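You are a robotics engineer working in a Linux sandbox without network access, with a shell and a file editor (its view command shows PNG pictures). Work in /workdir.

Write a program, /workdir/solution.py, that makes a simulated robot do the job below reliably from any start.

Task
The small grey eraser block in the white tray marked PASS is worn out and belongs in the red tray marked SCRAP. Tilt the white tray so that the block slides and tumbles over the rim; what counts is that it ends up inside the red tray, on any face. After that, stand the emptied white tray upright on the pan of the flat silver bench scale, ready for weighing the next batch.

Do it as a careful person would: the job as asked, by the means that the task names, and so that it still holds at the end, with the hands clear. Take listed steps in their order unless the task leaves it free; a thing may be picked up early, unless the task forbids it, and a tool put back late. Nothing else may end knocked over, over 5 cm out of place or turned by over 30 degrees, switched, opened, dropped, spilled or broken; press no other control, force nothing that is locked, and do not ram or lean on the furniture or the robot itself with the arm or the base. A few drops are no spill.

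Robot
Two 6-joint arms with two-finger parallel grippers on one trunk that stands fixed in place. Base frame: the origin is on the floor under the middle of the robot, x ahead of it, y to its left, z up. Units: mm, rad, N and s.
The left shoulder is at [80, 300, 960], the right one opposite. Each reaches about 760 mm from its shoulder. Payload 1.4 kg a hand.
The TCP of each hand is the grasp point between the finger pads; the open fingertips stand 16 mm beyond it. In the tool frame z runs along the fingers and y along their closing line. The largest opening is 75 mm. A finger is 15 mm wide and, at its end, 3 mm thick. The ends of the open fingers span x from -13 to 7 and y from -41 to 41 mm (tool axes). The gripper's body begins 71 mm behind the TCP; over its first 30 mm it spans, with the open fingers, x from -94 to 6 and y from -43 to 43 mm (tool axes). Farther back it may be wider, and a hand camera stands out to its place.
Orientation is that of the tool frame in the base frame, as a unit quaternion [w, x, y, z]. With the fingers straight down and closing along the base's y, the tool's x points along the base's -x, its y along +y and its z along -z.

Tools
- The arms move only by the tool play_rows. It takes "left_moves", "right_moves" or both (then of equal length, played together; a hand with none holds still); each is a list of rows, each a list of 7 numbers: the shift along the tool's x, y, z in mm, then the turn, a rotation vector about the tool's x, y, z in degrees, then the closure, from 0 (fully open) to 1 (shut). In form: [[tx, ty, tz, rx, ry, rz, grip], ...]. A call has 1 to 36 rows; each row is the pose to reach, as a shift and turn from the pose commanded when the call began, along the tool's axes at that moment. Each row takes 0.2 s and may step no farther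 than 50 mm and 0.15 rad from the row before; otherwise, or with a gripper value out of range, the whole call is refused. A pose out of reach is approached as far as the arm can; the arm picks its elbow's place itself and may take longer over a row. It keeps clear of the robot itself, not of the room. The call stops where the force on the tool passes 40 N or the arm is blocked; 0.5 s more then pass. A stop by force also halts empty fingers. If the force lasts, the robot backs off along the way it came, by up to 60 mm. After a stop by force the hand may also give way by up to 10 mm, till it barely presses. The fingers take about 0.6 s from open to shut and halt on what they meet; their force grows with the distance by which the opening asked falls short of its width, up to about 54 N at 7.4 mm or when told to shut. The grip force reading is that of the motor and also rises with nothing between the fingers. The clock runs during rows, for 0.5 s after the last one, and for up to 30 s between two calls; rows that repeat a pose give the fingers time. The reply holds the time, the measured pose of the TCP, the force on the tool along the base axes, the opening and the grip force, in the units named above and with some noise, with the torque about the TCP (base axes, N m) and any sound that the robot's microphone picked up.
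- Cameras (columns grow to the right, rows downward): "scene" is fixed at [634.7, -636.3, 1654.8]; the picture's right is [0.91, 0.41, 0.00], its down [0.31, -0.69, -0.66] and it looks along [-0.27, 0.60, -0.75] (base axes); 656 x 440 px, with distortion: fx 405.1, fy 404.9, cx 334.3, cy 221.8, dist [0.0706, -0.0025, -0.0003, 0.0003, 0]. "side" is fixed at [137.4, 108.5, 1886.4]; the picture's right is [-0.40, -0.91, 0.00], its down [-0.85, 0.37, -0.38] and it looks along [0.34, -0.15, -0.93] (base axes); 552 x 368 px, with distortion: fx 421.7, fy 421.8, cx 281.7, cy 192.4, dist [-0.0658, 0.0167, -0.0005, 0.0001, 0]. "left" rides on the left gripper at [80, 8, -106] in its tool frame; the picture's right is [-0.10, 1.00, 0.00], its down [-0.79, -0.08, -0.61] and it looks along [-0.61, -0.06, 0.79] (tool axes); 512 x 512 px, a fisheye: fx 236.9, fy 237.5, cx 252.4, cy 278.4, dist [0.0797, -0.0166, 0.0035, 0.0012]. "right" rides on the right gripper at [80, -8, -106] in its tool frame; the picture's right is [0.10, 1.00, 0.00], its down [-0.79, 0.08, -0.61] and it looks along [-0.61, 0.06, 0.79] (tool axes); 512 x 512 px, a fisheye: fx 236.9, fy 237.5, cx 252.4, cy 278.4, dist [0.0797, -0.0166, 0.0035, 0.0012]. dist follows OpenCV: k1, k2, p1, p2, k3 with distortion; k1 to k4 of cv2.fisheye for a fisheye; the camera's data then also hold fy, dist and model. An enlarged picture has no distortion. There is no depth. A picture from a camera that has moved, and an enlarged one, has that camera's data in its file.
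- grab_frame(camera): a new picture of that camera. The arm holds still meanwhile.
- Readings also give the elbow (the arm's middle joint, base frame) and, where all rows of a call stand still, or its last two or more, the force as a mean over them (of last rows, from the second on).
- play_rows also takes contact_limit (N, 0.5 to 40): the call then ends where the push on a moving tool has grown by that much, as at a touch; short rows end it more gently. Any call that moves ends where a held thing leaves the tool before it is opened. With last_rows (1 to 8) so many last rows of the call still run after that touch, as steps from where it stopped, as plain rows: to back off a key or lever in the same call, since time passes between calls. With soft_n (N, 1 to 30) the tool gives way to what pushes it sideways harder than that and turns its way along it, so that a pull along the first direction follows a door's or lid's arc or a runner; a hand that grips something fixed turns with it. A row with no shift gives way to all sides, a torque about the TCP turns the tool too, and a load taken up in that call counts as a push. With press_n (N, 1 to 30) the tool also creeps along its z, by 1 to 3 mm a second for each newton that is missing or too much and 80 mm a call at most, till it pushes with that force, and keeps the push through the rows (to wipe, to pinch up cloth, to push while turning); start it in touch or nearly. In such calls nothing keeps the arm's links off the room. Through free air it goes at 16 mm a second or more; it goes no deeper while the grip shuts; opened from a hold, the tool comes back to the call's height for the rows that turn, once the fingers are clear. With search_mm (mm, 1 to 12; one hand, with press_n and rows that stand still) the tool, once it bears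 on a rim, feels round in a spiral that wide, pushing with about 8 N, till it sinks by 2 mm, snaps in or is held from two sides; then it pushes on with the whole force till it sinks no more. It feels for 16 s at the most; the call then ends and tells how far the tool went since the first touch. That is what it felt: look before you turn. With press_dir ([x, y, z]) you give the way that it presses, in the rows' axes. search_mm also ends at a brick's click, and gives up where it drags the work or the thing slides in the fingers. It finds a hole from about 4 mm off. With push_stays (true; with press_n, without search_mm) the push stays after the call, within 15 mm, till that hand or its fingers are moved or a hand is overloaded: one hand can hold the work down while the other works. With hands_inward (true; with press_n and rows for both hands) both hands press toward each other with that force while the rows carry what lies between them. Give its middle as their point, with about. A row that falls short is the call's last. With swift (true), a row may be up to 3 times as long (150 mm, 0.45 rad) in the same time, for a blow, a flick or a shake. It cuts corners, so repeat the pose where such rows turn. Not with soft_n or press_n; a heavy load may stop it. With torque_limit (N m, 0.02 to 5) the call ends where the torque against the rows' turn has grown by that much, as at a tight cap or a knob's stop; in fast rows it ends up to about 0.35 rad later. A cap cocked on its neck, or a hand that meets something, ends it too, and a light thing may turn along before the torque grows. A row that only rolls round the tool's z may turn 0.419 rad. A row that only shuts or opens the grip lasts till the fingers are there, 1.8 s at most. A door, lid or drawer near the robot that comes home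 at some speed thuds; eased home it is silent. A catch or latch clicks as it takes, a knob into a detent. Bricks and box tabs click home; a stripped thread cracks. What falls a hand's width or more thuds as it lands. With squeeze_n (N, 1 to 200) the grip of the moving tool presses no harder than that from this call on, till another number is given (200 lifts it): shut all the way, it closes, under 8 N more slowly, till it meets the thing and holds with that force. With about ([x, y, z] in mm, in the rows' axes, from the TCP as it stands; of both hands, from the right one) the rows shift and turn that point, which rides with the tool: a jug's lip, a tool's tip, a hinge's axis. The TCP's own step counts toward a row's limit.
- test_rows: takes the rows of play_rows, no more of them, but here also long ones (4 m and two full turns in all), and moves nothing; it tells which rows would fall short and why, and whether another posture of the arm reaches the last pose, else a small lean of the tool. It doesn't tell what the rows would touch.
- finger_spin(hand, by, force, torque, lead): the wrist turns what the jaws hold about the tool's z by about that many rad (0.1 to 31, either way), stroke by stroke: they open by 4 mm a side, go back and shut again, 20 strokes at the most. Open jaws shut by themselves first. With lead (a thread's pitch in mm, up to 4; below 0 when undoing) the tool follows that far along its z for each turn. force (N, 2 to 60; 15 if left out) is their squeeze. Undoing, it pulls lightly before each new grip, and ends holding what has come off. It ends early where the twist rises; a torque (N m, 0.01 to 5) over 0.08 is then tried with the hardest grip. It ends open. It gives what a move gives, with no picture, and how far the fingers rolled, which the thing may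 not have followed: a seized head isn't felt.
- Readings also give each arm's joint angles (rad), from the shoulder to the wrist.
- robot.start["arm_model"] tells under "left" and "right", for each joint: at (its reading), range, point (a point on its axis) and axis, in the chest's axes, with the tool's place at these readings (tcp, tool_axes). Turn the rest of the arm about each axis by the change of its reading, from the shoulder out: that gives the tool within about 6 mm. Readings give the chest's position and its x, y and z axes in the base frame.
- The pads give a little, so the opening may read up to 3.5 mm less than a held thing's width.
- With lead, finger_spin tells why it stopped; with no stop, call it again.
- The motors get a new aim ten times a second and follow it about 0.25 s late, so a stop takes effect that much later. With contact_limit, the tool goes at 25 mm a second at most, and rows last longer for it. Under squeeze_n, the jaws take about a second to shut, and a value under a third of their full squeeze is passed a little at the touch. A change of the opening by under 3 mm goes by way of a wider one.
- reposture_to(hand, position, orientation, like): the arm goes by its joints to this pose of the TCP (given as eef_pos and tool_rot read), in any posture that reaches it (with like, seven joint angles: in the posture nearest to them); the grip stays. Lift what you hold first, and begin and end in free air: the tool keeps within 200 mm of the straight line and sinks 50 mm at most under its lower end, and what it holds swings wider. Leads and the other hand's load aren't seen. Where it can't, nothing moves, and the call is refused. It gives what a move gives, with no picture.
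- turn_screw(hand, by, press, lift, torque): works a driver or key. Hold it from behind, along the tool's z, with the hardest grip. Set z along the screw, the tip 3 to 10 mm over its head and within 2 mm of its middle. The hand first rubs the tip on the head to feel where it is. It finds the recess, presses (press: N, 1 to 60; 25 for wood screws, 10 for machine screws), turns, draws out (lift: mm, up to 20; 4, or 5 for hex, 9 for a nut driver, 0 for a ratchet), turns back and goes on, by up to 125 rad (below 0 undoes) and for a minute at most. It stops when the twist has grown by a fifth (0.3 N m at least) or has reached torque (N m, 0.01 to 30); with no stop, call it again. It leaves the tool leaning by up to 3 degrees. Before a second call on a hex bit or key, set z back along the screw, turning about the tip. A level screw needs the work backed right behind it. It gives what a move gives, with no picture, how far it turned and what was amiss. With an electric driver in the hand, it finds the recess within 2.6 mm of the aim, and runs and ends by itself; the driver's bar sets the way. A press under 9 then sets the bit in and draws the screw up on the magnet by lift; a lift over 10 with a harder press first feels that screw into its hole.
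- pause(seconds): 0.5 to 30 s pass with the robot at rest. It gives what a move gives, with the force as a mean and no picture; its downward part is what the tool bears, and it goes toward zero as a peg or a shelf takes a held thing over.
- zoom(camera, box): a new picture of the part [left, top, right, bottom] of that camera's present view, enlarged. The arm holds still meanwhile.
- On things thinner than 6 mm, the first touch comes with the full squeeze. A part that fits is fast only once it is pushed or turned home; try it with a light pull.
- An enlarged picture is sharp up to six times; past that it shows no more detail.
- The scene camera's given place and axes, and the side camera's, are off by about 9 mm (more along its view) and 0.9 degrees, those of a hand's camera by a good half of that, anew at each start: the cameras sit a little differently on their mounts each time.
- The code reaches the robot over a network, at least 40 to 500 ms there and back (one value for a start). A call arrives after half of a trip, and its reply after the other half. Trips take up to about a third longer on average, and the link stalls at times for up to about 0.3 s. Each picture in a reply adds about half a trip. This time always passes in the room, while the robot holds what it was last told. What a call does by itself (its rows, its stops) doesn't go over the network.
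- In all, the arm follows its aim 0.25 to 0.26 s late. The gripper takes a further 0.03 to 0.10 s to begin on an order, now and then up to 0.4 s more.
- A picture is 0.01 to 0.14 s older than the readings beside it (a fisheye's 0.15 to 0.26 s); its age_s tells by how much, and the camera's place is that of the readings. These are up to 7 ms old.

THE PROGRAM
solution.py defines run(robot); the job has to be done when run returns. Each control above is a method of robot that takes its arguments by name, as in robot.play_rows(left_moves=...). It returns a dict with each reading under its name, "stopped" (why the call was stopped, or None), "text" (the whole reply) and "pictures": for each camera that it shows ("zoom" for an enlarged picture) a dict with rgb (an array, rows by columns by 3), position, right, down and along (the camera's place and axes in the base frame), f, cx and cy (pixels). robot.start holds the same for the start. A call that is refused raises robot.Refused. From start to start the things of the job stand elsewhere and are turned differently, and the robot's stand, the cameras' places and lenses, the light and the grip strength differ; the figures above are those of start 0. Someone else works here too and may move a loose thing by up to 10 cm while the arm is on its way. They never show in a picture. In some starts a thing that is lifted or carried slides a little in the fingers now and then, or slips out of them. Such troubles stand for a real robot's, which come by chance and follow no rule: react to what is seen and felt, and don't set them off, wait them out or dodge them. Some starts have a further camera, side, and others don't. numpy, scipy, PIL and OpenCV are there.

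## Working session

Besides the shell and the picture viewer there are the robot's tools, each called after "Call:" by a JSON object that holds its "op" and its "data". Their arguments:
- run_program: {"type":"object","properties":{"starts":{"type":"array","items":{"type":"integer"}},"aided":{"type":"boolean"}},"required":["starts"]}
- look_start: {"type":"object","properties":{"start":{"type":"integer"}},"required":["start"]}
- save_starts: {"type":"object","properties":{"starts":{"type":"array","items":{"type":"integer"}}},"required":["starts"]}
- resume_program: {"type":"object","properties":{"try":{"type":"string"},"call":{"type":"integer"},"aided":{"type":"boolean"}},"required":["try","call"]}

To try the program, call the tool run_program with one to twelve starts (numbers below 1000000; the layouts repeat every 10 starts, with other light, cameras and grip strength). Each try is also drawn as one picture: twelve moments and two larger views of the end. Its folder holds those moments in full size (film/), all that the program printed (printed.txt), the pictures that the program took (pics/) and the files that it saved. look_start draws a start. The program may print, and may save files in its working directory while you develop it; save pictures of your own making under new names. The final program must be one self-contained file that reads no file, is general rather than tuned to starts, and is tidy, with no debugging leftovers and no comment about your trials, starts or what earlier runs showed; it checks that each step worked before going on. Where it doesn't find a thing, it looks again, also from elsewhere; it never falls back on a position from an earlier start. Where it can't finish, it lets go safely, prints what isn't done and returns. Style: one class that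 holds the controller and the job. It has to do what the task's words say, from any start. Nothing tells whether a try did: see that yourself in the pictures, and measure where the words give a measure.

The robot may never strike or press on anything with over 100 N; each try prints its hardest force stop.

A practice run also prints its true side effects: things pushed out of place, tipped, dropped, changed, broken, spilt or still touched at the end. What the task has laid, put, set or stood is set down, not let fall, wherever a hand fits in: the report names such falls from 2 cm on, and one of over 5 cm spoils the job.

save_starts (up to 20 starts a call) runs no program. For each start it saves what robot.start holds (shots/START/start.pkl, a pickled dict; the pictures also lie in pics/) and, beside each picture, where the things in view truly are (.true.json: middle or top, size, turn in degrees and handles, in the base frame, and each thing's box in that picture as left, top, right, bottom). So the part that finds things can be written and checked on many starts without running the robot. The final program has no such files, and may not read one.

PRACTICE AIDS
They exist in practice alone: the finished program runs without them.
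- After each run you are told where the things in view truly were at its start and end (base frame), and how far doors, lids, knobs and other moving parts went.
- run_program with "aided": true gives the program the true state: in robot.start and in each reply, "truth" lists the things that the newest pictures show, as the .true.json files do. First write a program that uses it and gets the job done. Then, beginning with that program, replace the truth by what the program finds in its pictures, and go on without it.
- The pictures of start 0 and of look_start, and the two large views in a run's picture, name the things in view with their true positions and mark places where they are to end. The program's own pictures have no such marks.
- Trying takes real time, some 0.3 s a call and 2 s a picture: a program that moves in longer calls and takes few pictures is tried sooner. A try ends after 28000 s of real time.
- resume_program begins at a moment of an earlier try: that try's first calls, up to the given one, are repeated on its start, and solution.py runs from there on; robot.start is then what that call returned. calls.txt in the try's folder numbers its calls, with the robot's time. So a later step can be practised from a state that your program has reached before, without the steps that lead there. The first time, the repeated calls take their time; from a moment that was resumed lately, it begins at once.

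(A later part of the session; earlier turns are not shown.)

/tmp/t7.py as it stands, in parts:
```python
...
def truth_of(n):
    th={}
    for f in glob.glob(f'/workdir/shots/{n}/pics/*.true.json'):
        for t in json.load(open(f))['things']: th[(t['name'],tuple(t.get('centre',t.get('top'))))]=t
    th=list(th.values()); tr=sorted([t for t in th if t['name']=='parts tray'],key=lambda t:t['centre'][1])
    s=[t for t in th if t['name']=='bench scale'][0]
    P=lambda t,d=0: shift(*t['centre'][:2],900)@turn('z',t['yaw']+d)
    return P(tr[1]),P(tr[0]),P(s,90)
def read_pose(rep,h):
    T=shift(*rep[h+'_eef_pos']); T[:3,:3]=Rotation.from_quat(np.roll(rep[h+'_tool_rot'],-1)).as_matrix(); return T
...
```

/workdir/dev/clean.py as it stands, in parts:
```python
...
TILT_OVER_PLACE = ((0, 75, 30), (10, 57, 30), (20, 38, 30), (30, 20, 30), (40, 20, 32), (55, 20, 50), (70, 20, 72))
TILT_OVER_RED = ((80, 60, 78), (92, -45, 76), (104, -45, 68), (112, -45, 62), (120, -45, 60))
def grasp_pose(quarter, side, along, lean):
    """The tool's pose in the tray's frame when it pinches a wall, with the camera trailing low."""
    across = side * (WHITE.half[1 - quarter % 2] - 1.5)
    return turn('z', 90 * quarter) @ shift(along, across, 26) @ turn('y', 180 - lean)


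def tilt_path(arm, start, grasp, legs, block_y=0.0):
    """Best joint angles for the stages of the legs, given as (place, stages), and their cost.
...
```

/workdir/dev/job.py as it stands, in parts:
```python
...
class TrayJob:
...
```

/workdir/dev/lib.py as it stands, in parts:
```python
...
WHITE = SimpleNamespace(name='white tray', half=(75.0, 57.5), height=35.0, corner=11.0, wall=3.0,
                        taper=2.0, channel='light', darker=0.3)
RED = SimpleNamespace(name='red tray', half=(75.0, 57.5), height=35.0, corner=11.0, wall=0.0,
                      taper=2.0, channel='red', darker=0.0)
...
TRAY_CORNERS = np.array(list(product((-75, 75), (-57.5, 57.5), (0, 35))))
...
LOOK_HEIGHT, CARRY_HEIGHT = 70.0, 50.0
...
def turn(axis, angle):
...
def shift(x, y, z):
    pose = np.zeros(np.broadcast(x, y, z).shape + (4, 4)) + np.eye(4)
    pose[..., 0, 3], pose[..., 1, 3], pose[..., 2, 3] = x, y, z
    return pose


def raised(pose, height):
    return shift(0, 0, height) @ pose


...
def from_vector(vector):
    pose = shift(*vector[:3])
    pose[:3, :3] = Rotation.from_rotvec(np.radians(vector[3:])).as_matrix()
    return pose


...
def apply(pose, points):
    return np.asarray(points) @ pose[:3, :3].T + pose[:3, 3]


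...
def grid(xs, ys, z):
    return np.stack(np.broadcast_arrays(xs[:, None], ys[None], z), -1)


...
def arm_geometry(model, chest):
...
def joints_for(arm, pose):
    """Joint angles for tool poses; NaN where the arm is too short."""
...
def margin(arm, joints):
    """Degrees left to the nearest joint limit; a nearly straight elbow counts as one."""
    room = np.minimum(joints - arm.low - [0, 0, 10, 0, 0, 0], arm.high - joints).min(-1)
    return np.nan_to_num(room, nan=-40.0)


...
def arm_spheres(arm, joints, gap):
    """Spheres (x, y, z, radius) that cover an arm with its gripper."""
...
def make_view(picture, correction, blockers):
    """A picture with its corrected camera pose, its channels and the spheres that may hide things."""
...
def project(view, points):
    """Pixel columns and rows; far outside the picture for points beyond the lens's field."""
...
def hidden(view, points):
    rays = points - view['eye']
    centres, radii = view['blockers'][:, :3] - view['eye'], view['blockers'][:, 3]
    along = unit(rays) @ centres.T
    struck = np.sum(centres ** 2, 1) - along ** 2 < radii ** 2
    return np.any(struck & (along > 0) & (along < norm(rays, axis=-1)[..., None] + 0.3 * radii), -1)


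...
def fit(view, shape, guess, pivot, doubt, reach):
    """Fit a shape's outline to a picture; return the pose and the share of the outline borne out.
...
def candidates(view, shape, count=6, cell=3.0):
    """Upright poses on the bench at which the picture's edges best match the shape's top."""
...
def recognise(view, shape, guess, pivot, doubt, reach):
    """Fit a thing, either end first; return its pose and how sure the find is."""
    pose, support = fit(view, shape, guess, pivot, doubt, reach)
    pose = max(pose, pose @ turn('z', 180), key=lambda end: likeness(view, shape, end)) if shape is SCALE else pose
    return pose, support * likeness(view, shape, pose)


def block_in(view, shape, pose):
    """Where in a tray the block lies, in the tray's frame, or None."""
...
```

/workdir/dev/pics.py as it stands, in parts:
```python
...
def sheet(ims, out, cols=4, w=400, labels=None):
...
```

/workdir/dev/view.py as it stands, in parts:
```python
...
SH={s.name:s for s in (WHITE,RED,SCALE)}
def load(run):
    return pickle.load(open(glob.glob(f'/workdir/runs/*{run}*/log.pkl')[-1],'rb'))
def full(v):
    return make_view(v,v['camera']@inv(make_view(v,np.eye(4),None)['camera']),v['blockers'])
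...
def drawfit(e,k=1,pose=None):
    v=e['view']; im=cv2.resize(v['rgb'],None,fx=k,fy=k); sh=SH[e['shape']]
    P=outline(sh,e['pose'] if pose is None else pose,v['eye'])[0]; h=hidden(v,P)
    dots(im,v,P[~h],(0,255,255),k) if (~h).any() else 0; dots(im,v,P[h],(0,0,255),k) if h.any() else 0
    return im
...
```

View /tmp/a.png

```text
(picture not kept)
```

```bash
cd /workdir && cat > /tmp/v3.py <<'EOF'
exec(open('/workdir/dev/view.py').read().split("if __name__")[0])
import time
D=load('010_start4'); L=D['log']
class R: start=D['start']
j=TrayJob(R)
print({h:(a.base,a.links,a.hand,a.low,a.high) for h,a in j.arms.items()}['left'])
j.places[RED.name]=shift(540,-259,900)
def best(tray):
    out=[]
    for (hand, arm), spin, side in product(j.arms.items(), (0, 180), (1, -1)):
        start, grasp = tray @ turn('z', spin), grasp_pose(0, side, -42, 40)
        joints = joints_for(arm, raised(start, [0, 30, LOOK_HEIGHT]) @ grasp)
        m=margin(arm, joints).min()
        if m>-3:
            path,cost=tilt_path(arm,joints[1],grasp,[(start, TILT_OVER_PLACE), (j.places[RED.name], TILT_OVER_RED)])
            out.append((round(min(m,2*margin(arm,path).min()+8)),hand[0],round(m),round(margin(arm,path).min())))
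    return max(out) if out else None
for x in (570,600):
  for y in (-100,-50,0,50):
    print(x,y,[ (yaw,best(shift(x,y,900)@turn('z',yaw))) for yaw in (0,30,45,60,75,90,105,120,150)])
EOF
python3 /tmp/v3.py
```

```text
(array([ 60. , 300. , 960.1]), [np.float64(20.000249998437518), np.float64(264.03584983861566), np.float64(252.23786393006102), np.float64(73.9980449664865)], array([ 43.9,  -0. , 166.3]), array([-172. , -177. ,   12. ,  -73.2,  -87. , -117. ]), array([147. ,  27. , 160.3, 100.8,  87. , 117. ]))
570 -100 [(0, (-44, 'r', 44, -26)), (30, (-36, 'r', 34, -22)), (45, (22, 'r', 44, 7)), (60, (22, 'r', 39, 7)), (75, (22, 'r', 24, 7)), (90, (0, 'r', 0, 7)), (105, None), (120, None), (150, (19, 'r', 27, 5))]
570 -50 [(0, (-36, 'l', 7, -22)), (30, (-36, 'r', 29, -22)), (45, (16, 'r', 37, 4)), (60, (17, 'r', 34, 5)), (75, (17, 'r', 23, 4)), (90, None), (105, (-36, 'l', 0, -22)), (120, (-36, 'l', 12, -22)), (150, (14, 'r', 14, 4))]
570 0 [(0, (-36, 'l', 25, -22)), (30, (-36, 'r', 21, -22)), (45, (12, 'r', 26, 2)), (60, (19, 'r', 25, 6)), (75, (15, 'r', 15, 6)), (90, None), (105, (-36, 'l', 15, -22)), (120, (-36, 'l', 25, -22)), (150, (-36, 'l', 21, -22))]
570 50 [(0, (-36, 'l', 36, -22)), (30, (-36, 'r', 7, -22)), (45, (-36, 'r', 11, -22)), (60, (11, 'r', 12, 1)), (75, (0, 'r', 0, 1)), (90, None), (105, (-36, 'l', 23, -22)), (120, (-36, 'l', 34, -22)), (150, (-36, 'l', 33, -22))]
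600 -100 [(0, (-44, 'r', 34, -26)), (30, (-36, 'r', 20, -22)), (45, (15, 'r', 33, 4)), (60, (15, 'r', 27, 4)), (75, (11, 'r', 11, 7)), (90, None), (105, None), (120, None), (150, (16, 'r', 17, 4))]
600 -50 [(0, (-44, 'r', 25, -26)), (30, (-36, 'r', 14, -22)), (45, (14, 'r', 25, 3)), (60, (14, 'r', 21, 3)), (75, (5, 'r', 5, 3)), (90, None), (105, None), (120, None), (150, None)]
600 0 [(0, (-36, 'l', 11, -22)), (30, (-36, 'r', 2, -22)), (45, (-36, 'r', 13, -22)), (60, (10, 'r', 10, 2)), (75, None), (90, None), (105, None), (120, (-36, 'l', 10, -22)), (150, (-36, 'l', 4, -22))]
600 50 [(0, (-36, 'l', 25, -22)), (30, None), (45, None), (60, None), (75, None), (90, None), (105, (-36, 'l', 5, -22)), (120, (-36, 'l', 21, -22)), (150, (-36, 'l', 22, -22))]
```

```bash
cd /workdir && cat > /tmp/v4.py <<'EOF'
exec(open('/workdir/dev/view.py').read().split("if __name__")[0])
ims=[];lab=[]
for run in ('010_start0','010_start19','010_start23','010_start26','010_start35','010_start4'):
    L=load(run)['log']
    for shp in ('white tray','red tray'):
        E=[e for e in L if e['kind']=='fit' and e['shape']==shp and e['where'].startswith('find') and e['support']*e['like']>.3]
        for e in (E[0],E[-1]):
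            v=full(e['view']); im=v['rgb']; sh=SH[shp]
            pts=apply(e['pose'],grid(np.arange(-85,85,.7),np.arange(-68,68,.7),35.))
            px=project(v,pts); r=cv2.remap(im,px,None,cv2.INTER_LINEAR)
            ims.append(r); lab.append(f"{run[9:]} {block_in(v,sh,e['pose'])}")
sheet(ims,'/tmp/a.png',cols=8,w=200,labels=lab)
EOF
python3 /tmp/v4.py; python3 - <<'EOF'
import json
d=json.load(open('/workdir/shots/2/pics/000_scene.true.json')) if False else None
import glob
f=sorted(glob.glob('/workdir/shots/2/**/*scene.true.json',recursive=True))[0]
d=json.load(open(f)); d=d if isinstance(d,list) else d.get('things',d)
for t in d: print({k:v for k,v in t.items() if k!='box'})
EOF
```

```text
{'name': 'deck eraser block', 'centre': [500.0, 0.0, 921.0], 'size': [65.0, 45.0, 34.0], 'yaw': -90.0, 'tilt': 0, 'foot_top_z': [904.0, 938.0]}
{'name': 'parts tray', 'centre': [602.0, -306.0, 917.0], 'size': [150.0, 115.0, 35.0], 'yaw': -96.0, 'tilt': 0, 'foot_top_z': [900.0, 935.0]}
{'name': 'parts tray', 'centre': [500.0, 0.0, 917.0], 'size': [150.0, 115.0, 35.0], 'yaw': -90.0, 'tilt': 0, 'foot_top_z': [900.0, 935.0]}
{'name': 'bench scale pan', 'top': [508.0, 230.0, 918.0], 'size': [146.0, 140.0], 'yaw': -90.0}
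{'name': 'bench scale tare button', 'centre': [404.0, 175.0, 919.0], 'handles': [[404.0, 175.0, 921.0]], 'moves': 'slides', 'axis': [0.0, 0.0, -1.0], 'now': -0.0, 'shut_open': [0.0, 2.0]}
{'name': 'bench scale', 'centre': [490.0, 230.0, 909.0], 'size': [170.0, 220.0, 18.0], 'yaw': -90.0, 'tilt': 0, 'foot_top_z': [900.0, 918.0]}
{'name': 'suction cup', 'centre': [660.0, -160.0, 920.0], 'size': [40.0, 40.0, 40.0], 'yaw': 10.0, 'tilt': 0, 'foot_top_z': [900.0, 940.0]}
{'name': 'torn suction cup', 'centre': [700.0, -230.0, 920.0], 'size': [30.0, 30.0, 40.0], 'yaw': 10.0, 'tilt': 0, 'foot_top_z': [900.0, 940.0]}
{'name': 'dust roller', 'centre': [710.0, 399.0, 912.0], 'size': [134.0, 173.0, 24.0], 'yaw': -90.0, 'tilt': 0, 'foot_top_z': [900.0, 924.0]}
{'name': 'main switch', 'centre': [347.0, 699.0, 800.0], 'handles': [[339.0, 700.0, 800.0]], 'moves': 'turns', 'axis': [1.0, 0.0, 0.0], 'pivot': [358.0, 700.0, 800.0], 'now': 90.0, 'shut_open': [0.0, 90.0]}
```

View /tmp/a.png

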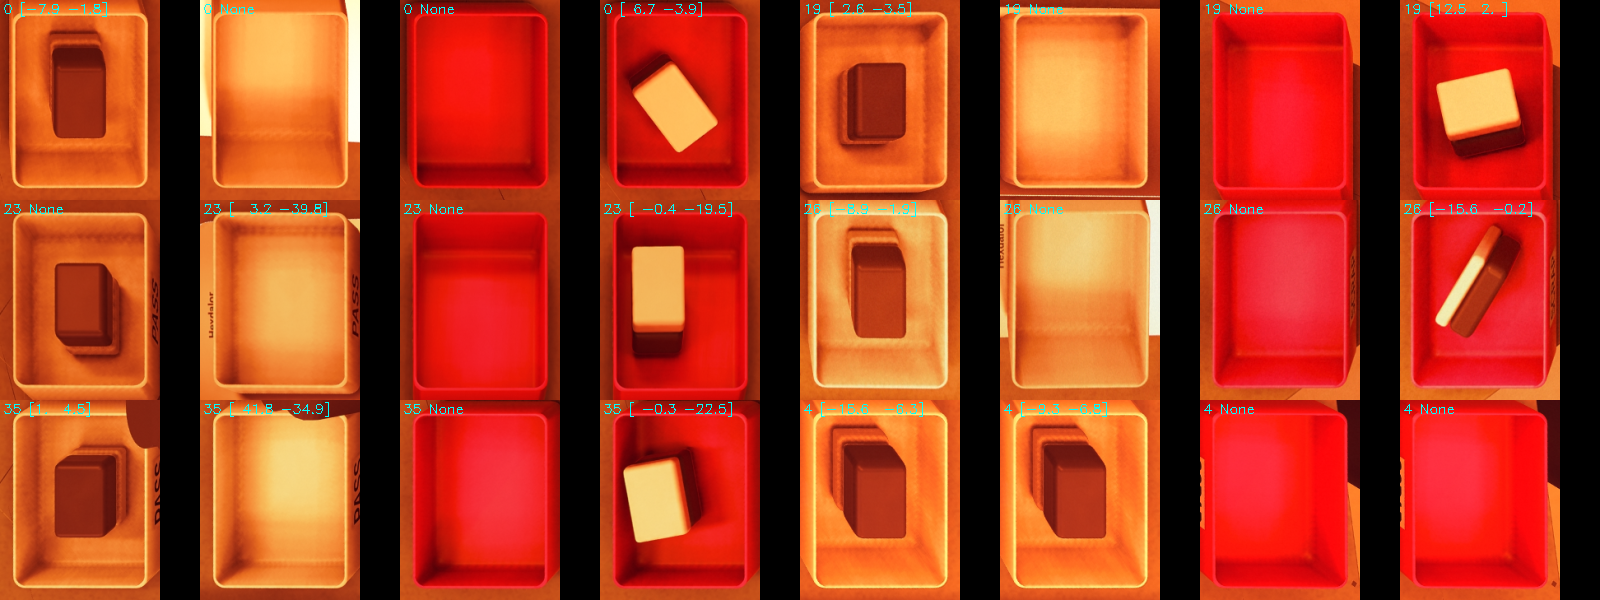

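```bash
cd /workdir && cat /tmp/t7.py | head -40; cat dev/pics.py
```

```text
exec(open('/workdir/dev/lib.py').read())
import pickle,os,glob,json,time
np.set_printoptions(precision=2,suppress=True,linewidth=170)
def truth_of(n):
    th={}
    for f in glob.glob(f'/workdir/shots/{n}/pics/*.true.json'):
        for t in json.load(open(f))['things']: th[(t['name'],tuple(t.get('centre',t.get('top'))))]=t
    th=list(th.values()); tr=sorted([t for t in th if t['name']=='parts tray'],key=lambda t:t['centre'][1])
    s=[t for t in th if t['name']=='bench scale'][0]
    P=lambda t,d=0: shift(*t['centre'][:2],900)@turn('z',t['yaw']+d)
    return P(tr[1]),P(tr[0]),P(s,90)
def read_pose(rep,h):
    T=shift(*rep[h+'_eef_pos']); T[:3,:3]=Rotation.from_quat(np.roll(rep[h+'_tool_rot'],-1)).as_matrix(); return T
if __name__=='__main__':
  for n in sorted(map(int,os.listdir('/workdir/shots'))):
    st=pickle.load(open(f'/workdir/shots/{n}/start.pkl','rb')); W,R,S=truth_of(n); line=f'{n:2d}'
    arms={h:arm_geometry(st['arm_model'][h],np.array(st['chest position'])) for h in ('left','right')}
    B=np.vstack([arm_spheres(a,joints_for(a,read_pose(st,h)),75) for h,a in arms.items()])
    for cam in ('scene','side'):
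        v=make_view(st['pictures'][cam],np.eye(4),B)
        for sh,T in ((RED,R),(WHITE,W),(SCALE,S)):
            t0=time.time(); c=[]
            for X in candidates(v,sh):
                X,sup=fit(v,sh,X,X,np.array([8,8,12,1,1,4.]),16)
                for Y in (X,X@turn('z',180)):
                    ok=norm(Y[:2,3]-T[:2,3])<45 and abs((yaw_of(Y)-yaw_of(T)+90)%180-90)<10
                    c.append((sup*likeness(v,sh,Y),ok,Y))
            good=max([(s,i) for i,(s,ok,Y) in enumerate(c) if ok]+[(0,-1)]); bad=max([s for s,ok,Y in c if not ok]+[0])
            b=block_in(v,sh,c[good[1]][2]) if sh is not SCALE and good[1]>=0 else None
            line+=f' | {good[0]:.2f}/{bad:.2f}'+('!' if bad>=good[0] else ' ')+(f'{b.round()}' if b is not None else '')
    print(line,f'{time.time()-t0:.1f}')
  print(arms['right'])
import pickle, sys, numpy as np, cv2
def load(run):
    L = pickle.load(open(f'/workdir/runs/{run}/log.pkl', 'rb')); out = []
    for e in L:
        tag, rep = e[0], e[1]; extra = e[2] if len(e) > 2 else {}
        for cam, p in rep['pictures'].items():
            out.append(dict(tag=tag, cam=extra.get('cam', cam), zoom=cam == 'zoom', pic=p, truth=rep.get('truth'), **{k: v for k, v in extra.items() if k != 'cam'}))
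    return out
def sheet(ims, out, cols=4, w=400, labels=None):
    ims = [cv2.resize(im, None, fx=min(w / im.shape[1], w / im.shape[0]), fy=min(w / im.shape[1], w / im.shape[0]), interpolation=cv2.INTER_AREA) for im in ims]
    h = max(i.shape[0] for i in ims); rows = (len(ims) + cols - 1) // cols
    S = np.zeros((h * rows, w * min(cols, len(ims)), 3), np.uint8)
    for i, im in enumerate(ims):
        if im.ndim == 2: im = np.dstack([im] * 3)
        y, x = h * (i // cols), w * (i % cols); S[y:y + im.shape[0], x:x + im.shape[1]] = im
        if labels: cv2.putText(S, labels[i], (x + 3, y + 13), 0, 0.45, (0, 255, 255), 1)
    cv2.imwrite(out, S[..., ::-1])
```

```bash
cd /workdir && cat > /tmp/mkset.py <<'EOF'
# cache rectified tray interiors (rgb on 2 mm grid at rim height) from shots and logs
exec(open('/tmp/t7.py').read().split("if __name__")[0])
G=grid(np.arange(-70,71,2.),np.arange(-52,53,2.),35.)
def rect(v,pose):
    pts=apply(pose,G); rgb=cv2.remap(cv2.GaussianBlur(v['rgb'].astype(np.float32),(0,0),.7),project(v,pts),None,cv2.INTER_LINEAR)
    return dict(rgb=rgb,hid=hidden(v,pts),eye=apply(inv(pose),v['eye']))
out=[]
for n in sorted(map(int,os.listdir('/workdir/shots'))):
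    st=pickle.load(open(f'/workdir/shots/{n}/start.pkl','rb')); W,R,S=truth_of(n)
    arms={h:arm_geometry(st['arm_model'][h],np.array(st['chest position'])) for h in ('left','right')}
    B=np.vstack([arm_spheres(a,joints_for(a,read_pose(st,h)),75) for h,a in arms.items()])
    for cam in ('scene','side'):
        v=make_view(st['pictures'][cam],np.eye(4),B)
        for sh,T in ((RED,R),(WHITE,W)):
            c=[recognise(v,sh,X,X,np.array([8,8,12,1,1,4.]),16) for X in candidates(v,sh)]
            X,s=max(c,key=lambda c:c[1])
            if norm(X[:2,3]-T[:2,3])<45 and s>.25: out.append(dict(rect(v,X),name=f'{n}{cam[1]}',shape=sh.name,block=sh is WHITE))
pickle.dump(out,open('/tmp/set_shots.pkl','wb')); print(len(out))
EOF
time python3 /tmp/mkset.py
cat > /tmp/blk.py <<'EOF'
exec(open('/workdir/dev/view.py').read().split("if __name__")[0])
import os
G=grid(np.arange(-70,71,2.),np.arange(-52,53,2.),35.)
def rect(v,pose):
    pts=apply(pose,G); rgb=cv2.remap(cv2.GaussianBlur(v['rgb'].astype(np.float32),(0,0),.7),project(v,pts),None,cv2.INTER_LINEAR)
    return dict(rgb=rgb,hid=hidden(v,pts),eye=apply(inv(pose),v['eye']))
def logset(pat='*'):
    out=[]
    for f in sorted(glob.glob(f'/workdir/runs/{pat}/log.pkl')):
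        D=pickle.load(open(f,'rb'))
        if not isinstance(D,dict) or 'log' not in D: continue
        poured=False
        for e in D['log']:
            if e['kind']=='text' and 'go_back<pour' in e['text']: poured=True
            if e['kind']=='fit' and e['where'].startswith('find<survey') and e['support']*e['like']>.3 and e['shape']!='scale':
                out.append(dict(rect(e['view'],e['pose']),name=f.split('/')[-2][9:]+'z',shape=e['shape'],block=poured==(e['shape']=='red tray')))
    return out
if __name__=='__main__':
    S=pickle.load(open('/tmp/set_shots.pkl','rb'))+logset('01*')
    pickle.dump(S,open('/tmp/set_all.pkl','wb'))
    def feats(s):
        r,g,b=cv2.split(s['rgb']); light=np.log(g+.25*r+.5*b+15); light[s['hid']]=np.nan
        e=np.nan_to_num(np.hypot(*np.gradient(light)))[3:-3,3:-3]
        q=(2*g-b)/(r+20); q[s['hid']]=0
        qo=cv2.morphologyEx(q[2:-2,2:-2],cv2.MORPH_OPEN,np.ones((9,9)))
        return [(e>t).sum() for t in (.08,.12,.16)]+[qo.max()*100, np.median(q[30:40,22:30])*100]
    for shp in ('white tray','red tray'):
        for b in (0,1):
          for z in (0,1):
            F=np.array([feats(s) for s in S if s['shape']==shp and s['block']==b and s['name'].endswith('z')==z and s['hid'].mean()<.4])
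            if len(F): print(shp,'block' if b else 'empty','zoom' if z else 'plain',len(F),*np.percentile(F,[0,10,50,90,100],axis=0).T.round())
EOF
python3 /tmp/blk.py
```

```text
143
white tray empty zoom 18 [ 23.  33. 208. 241. 285.] [ 0.  2. 50. 58. 70.] [ 0.  0. 10. 19. 35.] [102. 102. 105. 112. 112.] [ 86.  97. 105. 112. 112.]
white tray block plain 71 [ 390.  467.  685.  835. 1000.] [256. 317. 405. 546. 621.] [180. 219. 276. 345. 370.] [ 67.  72.  78.  95. 107.] [32. 35. 40. 49. 58.]
white tray block zoom 13 [ 764.  766.  774.  937. 1056.] [492. 520. 549. 596. 661.] [353. 358. 404. 434. 472.] [68. 73. 85. 85. 99.] [33. 36. 39. 42. 47.]
red tray empty plain 72 [  0. 152. 234. 373. 533.] [  0.  20. 108. 246. 412.] [  0.   0.  22. 143. 273.] [ 9. 13. 21. 48. 72.] [ 7.  9. 15. 44. 60.]
red tray empty zoom 13 [ 83.  83.  99. 309. 350.] [ 13.  14.  16. 159. 188.] [ 1.  5.  6. 84. 97.] [ 8. 13. 14. 18. 18.] [ 5. 10. 11. 13. 18.]
red tray block zoom 18 [ 675.  680.  800.  929. 1020.] [445. 457. 549. 642. 665.] [334. 335. 418. 474. 481.] [ 28.  80. 107. 112. 112.] [ 40.  77. 103. 110. 110.]
real	1m54.861s
user	2m32.386s
sys	0m2.463s
```

```bash
cd /workdir && cat > /tmp/blk2.py <<'EOF'
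exec(open('/workdir/dev/view.py').read().split("if __name__")[0])
S=pickle.load(open('/tmp/set_all.pkl','rb'))
def feats(s):
    r,g,b=cv2.split(s['rgb']); red=(r-2*g+b)/200; red[s['hid']]=np.nan
    e=np.nan_to_num(np.hypot(*np.gradient(red)))[3:-3,3:-3]
    ro=cv2.morphologyEx(np.nan_to_num(-red,nan=-2)[2:-2,2:-2],cv2.MORPH_OPEN,np.ones((9,9)))
    return [(e>t).sum() for t in (.06,.09,.12,.16)]+[-ro.max()*100, np.median(red[30:40,22:30])*100]
for shp in ('white tray','red tray'):
    for b in (0,1):
      for z in (0,1):
        F=np.array([feats(s) for s in S if s['shape']==shp and s['block']==b and s['name'].endswith('z')==z and s['hid'].mean()<.4])
        if len(F): print(shp,'block' if b else 'empty','zoom' if z else 'plain',len(F),*np.nanpercentile(F,[0,10,50,90,100],axis=0).T.round())
E=sorted([s for s in S if s['shape']=='red tray' and not s['block']],key=lambda s:feats(s)[4])[:10]+sorted([s for s in S if s['shape']=='red tray' and not s['block']],key=lambda s:-feats(s)[1])[:10]
sheet([cv2.resize((s['rgb']*np.where(s['hid'],.3,1)[...,None]).astype(np.uint8),None,fx=3,fy=3) for s in E],'/tmp/a.png',cols=10,w=170,labels=[f"{s['name']} {feats(s)[1]} {feats(s)[4]:.0f}" for s in E])
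EOF
python3 /tmp/blk2.py
```

```text
white tray empty zoom 18 [  3.  24.  78. 108. 131.] [ 0.  0.  0. 10. 21.] [ 0.  0.  0.  0. 15.] [ 0.  0.  0.  0. 13.] [-26. -26. -17. -13. -13.] [-26. -26. -16.  -6.  10.]
white tray block plain 71 [  0.   0.  24. 309. 724.] [  0.   0.   0. 106. 257.] [  0.   0.   0.  26. 129.] [ 0.  0.  0.  0. 45.] [-20.  -4.  19.  27.  32.] [37. 41. 45. 49. 52.]
white tray block zoom 13 [ 95. 131. 592. 595. 721.] [  3.  15. 328. 334. 373.] [  0.   2. 179. 184. 205.] [  0.   0.  73.  75. 108.] [-9. 10. 11. 25. 33.] [42. 44. 52. 52. 52.]
red tray empty plain 72 [  0.   0.   0.  92. 241.] [ 0.  0.  0.  9. 94.] [ 0.  0.  0.  0. 61.] [ 0.  0.  0.  0. 23.] [ 29.  46.  81.  93. 107.] [ 44.  66. 101. 112. 117.]
red tray empty zoom 13 [ 6.  9. 34. 40. 61.] [ 0.  0.  0.  8. 12.] [0. 0. 0. 0. 0.] [0. 0. 0. 0. 0.] [ 76.  78. 108. 108. 109.] [ 97. 105. 112. 114. 120.]
red tray block zoom 18 [480. 485. 588. 611. 618.] [325. 327. 409. 476. 479.] [270. 271. 314. 398. 401.] [226. 228. 253. 332. 333.] [-26. -26. -19.   5.  49.] [-23. -23. -14.  14.  47.]
```

View /tmp/a.png

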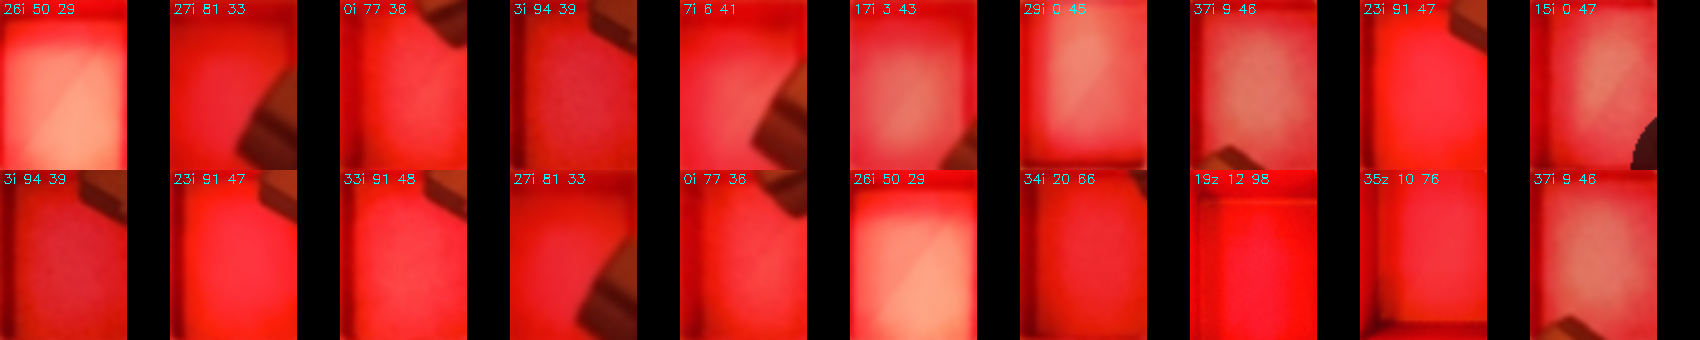

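```bash
cd /workdir && cat > /tmp/blk2.py <<'EOF'
exec(open('/workdir/dev/view.py').read().split("if __name__")[0])
S=pickle.load(open('/tmp/set_all.pkl','rb'))
def edges(s,kind):
    c=s['rgb'].copy(); c[s['hid']]=np.nan
    if kind==0:
        c=c/np.nanmedian(c.max(-1)); return np.nan_to_num(norm(np.hypot(*np.gradient(c,axis=(0,1))),axis=-1))[3:-3,3:-3]
    if kind==1:
        c=np.log(c+60); return np.nan_to_num(norm(np.hypot(*np.gradient(c,axis=(0,1))),axis=-1))[3:-3,3:-3]*.7
    if kind==2:
        c=np.log(c[...,0]+c[...,1]+40); return np.nan_to_num(np.hypot(*np.gradient(c)))[3:-3,3:-3]
for kind in range(3):
  print('kind',kind)
  for shp in ('white tray','red tray'):
    for b in (0,1):
      for z in (0,1):
        F=np.array([[(edges(s,kind)>t).sum() for t in (.07,.09,.12)] for s in S if s['shape']==shp and s['block']==b and s['name'].endswith('z')==z and s['hid'].mean()<.4])
        if len(F): print(' ',shp,'block' if b else 'empty','zoom' if z else 'plain',len(F),*np.nanpercentile(F,[0,50,85,100],axis=0).T.round())
# position estimate in white (truth: 0,0)
for kind in (0,2):
  P=[]
  for s in S:
    if s['shape']=='white tray' and s['block'] and s['hid'].mean()<.1:
        e=edges(s,kind)>.09; G=grid(np.arange(-64,65,2.),np.arange(-46,47,2.),35.)[e]
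        m=(np.percentile(G,3,axis=0)+np.percentile(G,97,axis=0))/2; m=m+(m-s['eye'])*15/(s['eye'][2]-35); P.append(m[:2])
  print(np.percentile(np.abs(P),[50,90,100],axis=0))
EOF
python3 /tmp/blk2.py
```

```text
kind 0
  white tray empty zoom 18 [  5. 117. 127. 157.] [ 0. 27. 32. 52.] [ 0.  2. 13. 28.]
  white tray block plain 71 [323. 504. 662. 767.] [241. 346. 438. 531.] [115. 215. 250. 297.]
  white tray block zoom 13 [650. 662. 790. 966.] [487. 495. 571. 650.] [309. 389. 398. 435.]
  red tray empty plain 72 [  0.  34. 125. 311.] [  0.   0.  35. 156.] [ 0.  0.  0. 93.]
  red tray empty zoom 13 [  1.  12. 101. 142.] [ 0.  0. 42. 54.] [0. 0. 1. 1.]
  red tray block zoom 18 [534. 618. 750. 764.] [439. 507. 566. 568.] [309. 403. 423. 427.]
kind 1
  white tray empty zoom 18 [ 23. 157. 169. 196.] [ 3. 48. 63. 70.] [ 0.  6. 13. 28.]
  white tray block plain 71 [331. 544. 664. 810.] [241. 373. 469. 594.] [126. 230. 290. 409.]
  white tray block zoom 13 [601. 705. 746. 776.] [441. 519. 530. 605.] [288. 389. 390. 395.]
  red tray empty plain 72 [  0. 146. 297. 461.] [  0.  55. 180. 364.] [  0.   0.  58. 228.]
  red tray empty zoom 13 [ 49.  71. 209. 296.] [ 10.  13. 105. 191.] [  0.   3.  24. 103.]
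  red tray block zoom 18 [485. 618. 724. 988.] [357. 503. 548. 727.] [282. 406. 411. 515.]
kind 2
  white tray empty zoom 18 [  1. 114. 123. 137.] [ 0. 37. 59. 63.] [ 0. 11. 20. 33.]
  white tray block plain 71 [313. 516. 620. 707.] [241. 361. 444. 515.] [105. 248. 292. 312.]
  white tray block zoom 13 [577. 663. 785. 915.] [477. 568. 586. 691.] [354. 431. 436. 501.]
  red tray empty plain 72 [  0.  68. 183. 337.] [  0.   7. 109. 255.] [  0.   0.  16. 104.]
  red tray empty zoom 13 [ 21.  26. 138. 268.] [  3.   8.  87. 166.] [ 0.  0. 35. 60.]
  red tray block zoom 18 [516. 651. 876. 882.] [428. 501. 693. 704.] [320. 397. 474. 487.]
[[ 2.3  4.8]
 [13.2 11.8]
 [16.3 14.5]]
[[ 1.9  3.2]
 [ 6.7 11. ]
 [15.5 14.5]]
```

```bash
cd /workdir && cat > /tmp/v5.py <<'EOF'
exec(open('/workdir/dev/view.py').read().split("if __name__")[0])
import time
rng=np.random.default_rng(1); ims=[];lab=[]
for run in ('010_start0','010_start19','010_start23','010_start26','010_start35'):
    L=load(run)['log']; out=[]
    E=[e for e in L if e['kind']=='fit' and e['shape']=='white tray' and not e['where'].startswith('find')]
    for e in E[:22 if run!='010_start35' else 14]:
        v=full(e['view']); t=time.time()
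        R=[fit(v,WHITE,e['pivot']@from_vector(rng.standard_normal(6)*e['doubt']*(1.5 if i else 0))@inv(e['pivot'])@e['guess'],e['pivot'],e['doubt'],e['reach']) for i in range(8)]
        b=max(R,key=lambda r:r[1]); d=norm(apply(b[0],TRAY_CORNERS)-apply(e['pose'],TRAY_CORNERS),axis=1).max()
        out.append(f"{e['where'][0]}{e['support']:.2f}"+(f">{b[1]:.2f}({d:.0f})" if d>3 else ''))
        if d>5 and len(ims)<12: ims+= [drawfit(e),drawfit(e,pose=b[0])]; lab+=[f"{run[9:]} {e['t']} {e['support']:.2f}",f"{b[1]:.2f}"]
    print(run,' '.join(out),round((time.time()-t)/8,2))
sheet([cv2.resize(i[40:340,:420],None,fx=1,fy=1) for i in ims],'/tmp/a.png',cols=4,w=420,labels=lab)
EOF
python3 /tmp/v5.py
```

```text
010_start0 s0.71 s0.58 c0.60 s0.73 s0.59 c0.60 c0.59 c0.47>0.63(62) c0.58 s0.67 s0.73 c0.60 c0.57 c0.59 s0.68 s0.39>0.72(20) c0.40>0.73(24) c0.69 c0.70 s0.65 s0.64 s0.65 0.06
010_start19 s0.67 s0.52 c0.60 c0.57 c0.59>0.73(34) c0.57>0.59(19) s0.66 s0.08>0.13(59) s0.67 s0.54 c0.61 c0.56 c0.58 0.04
010_start23 s0.53>0.66(8) s0.47 c0.52 c0.54>0.55(3) c0.54 c0.49 s0.67 s0.59 c0.56 c0.48 c0.50 0.03
010_start26 s0.59 s0.45 c0.67 c0.47>0.62(31) c0.39>0.52(9) c0.52 s0.52 s0.49 c0.63 c0.58 c0.57 0.04
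010_start35 s0.66 s0.46 c0.50 c0.54 c0.54 c0.50 s0.58 s0.17>0.21(41) s0.39>0.62(42) s0.37 s0.41>0.62(43) s0.39 s0.39>0.61(45) s0.36 0.05
```

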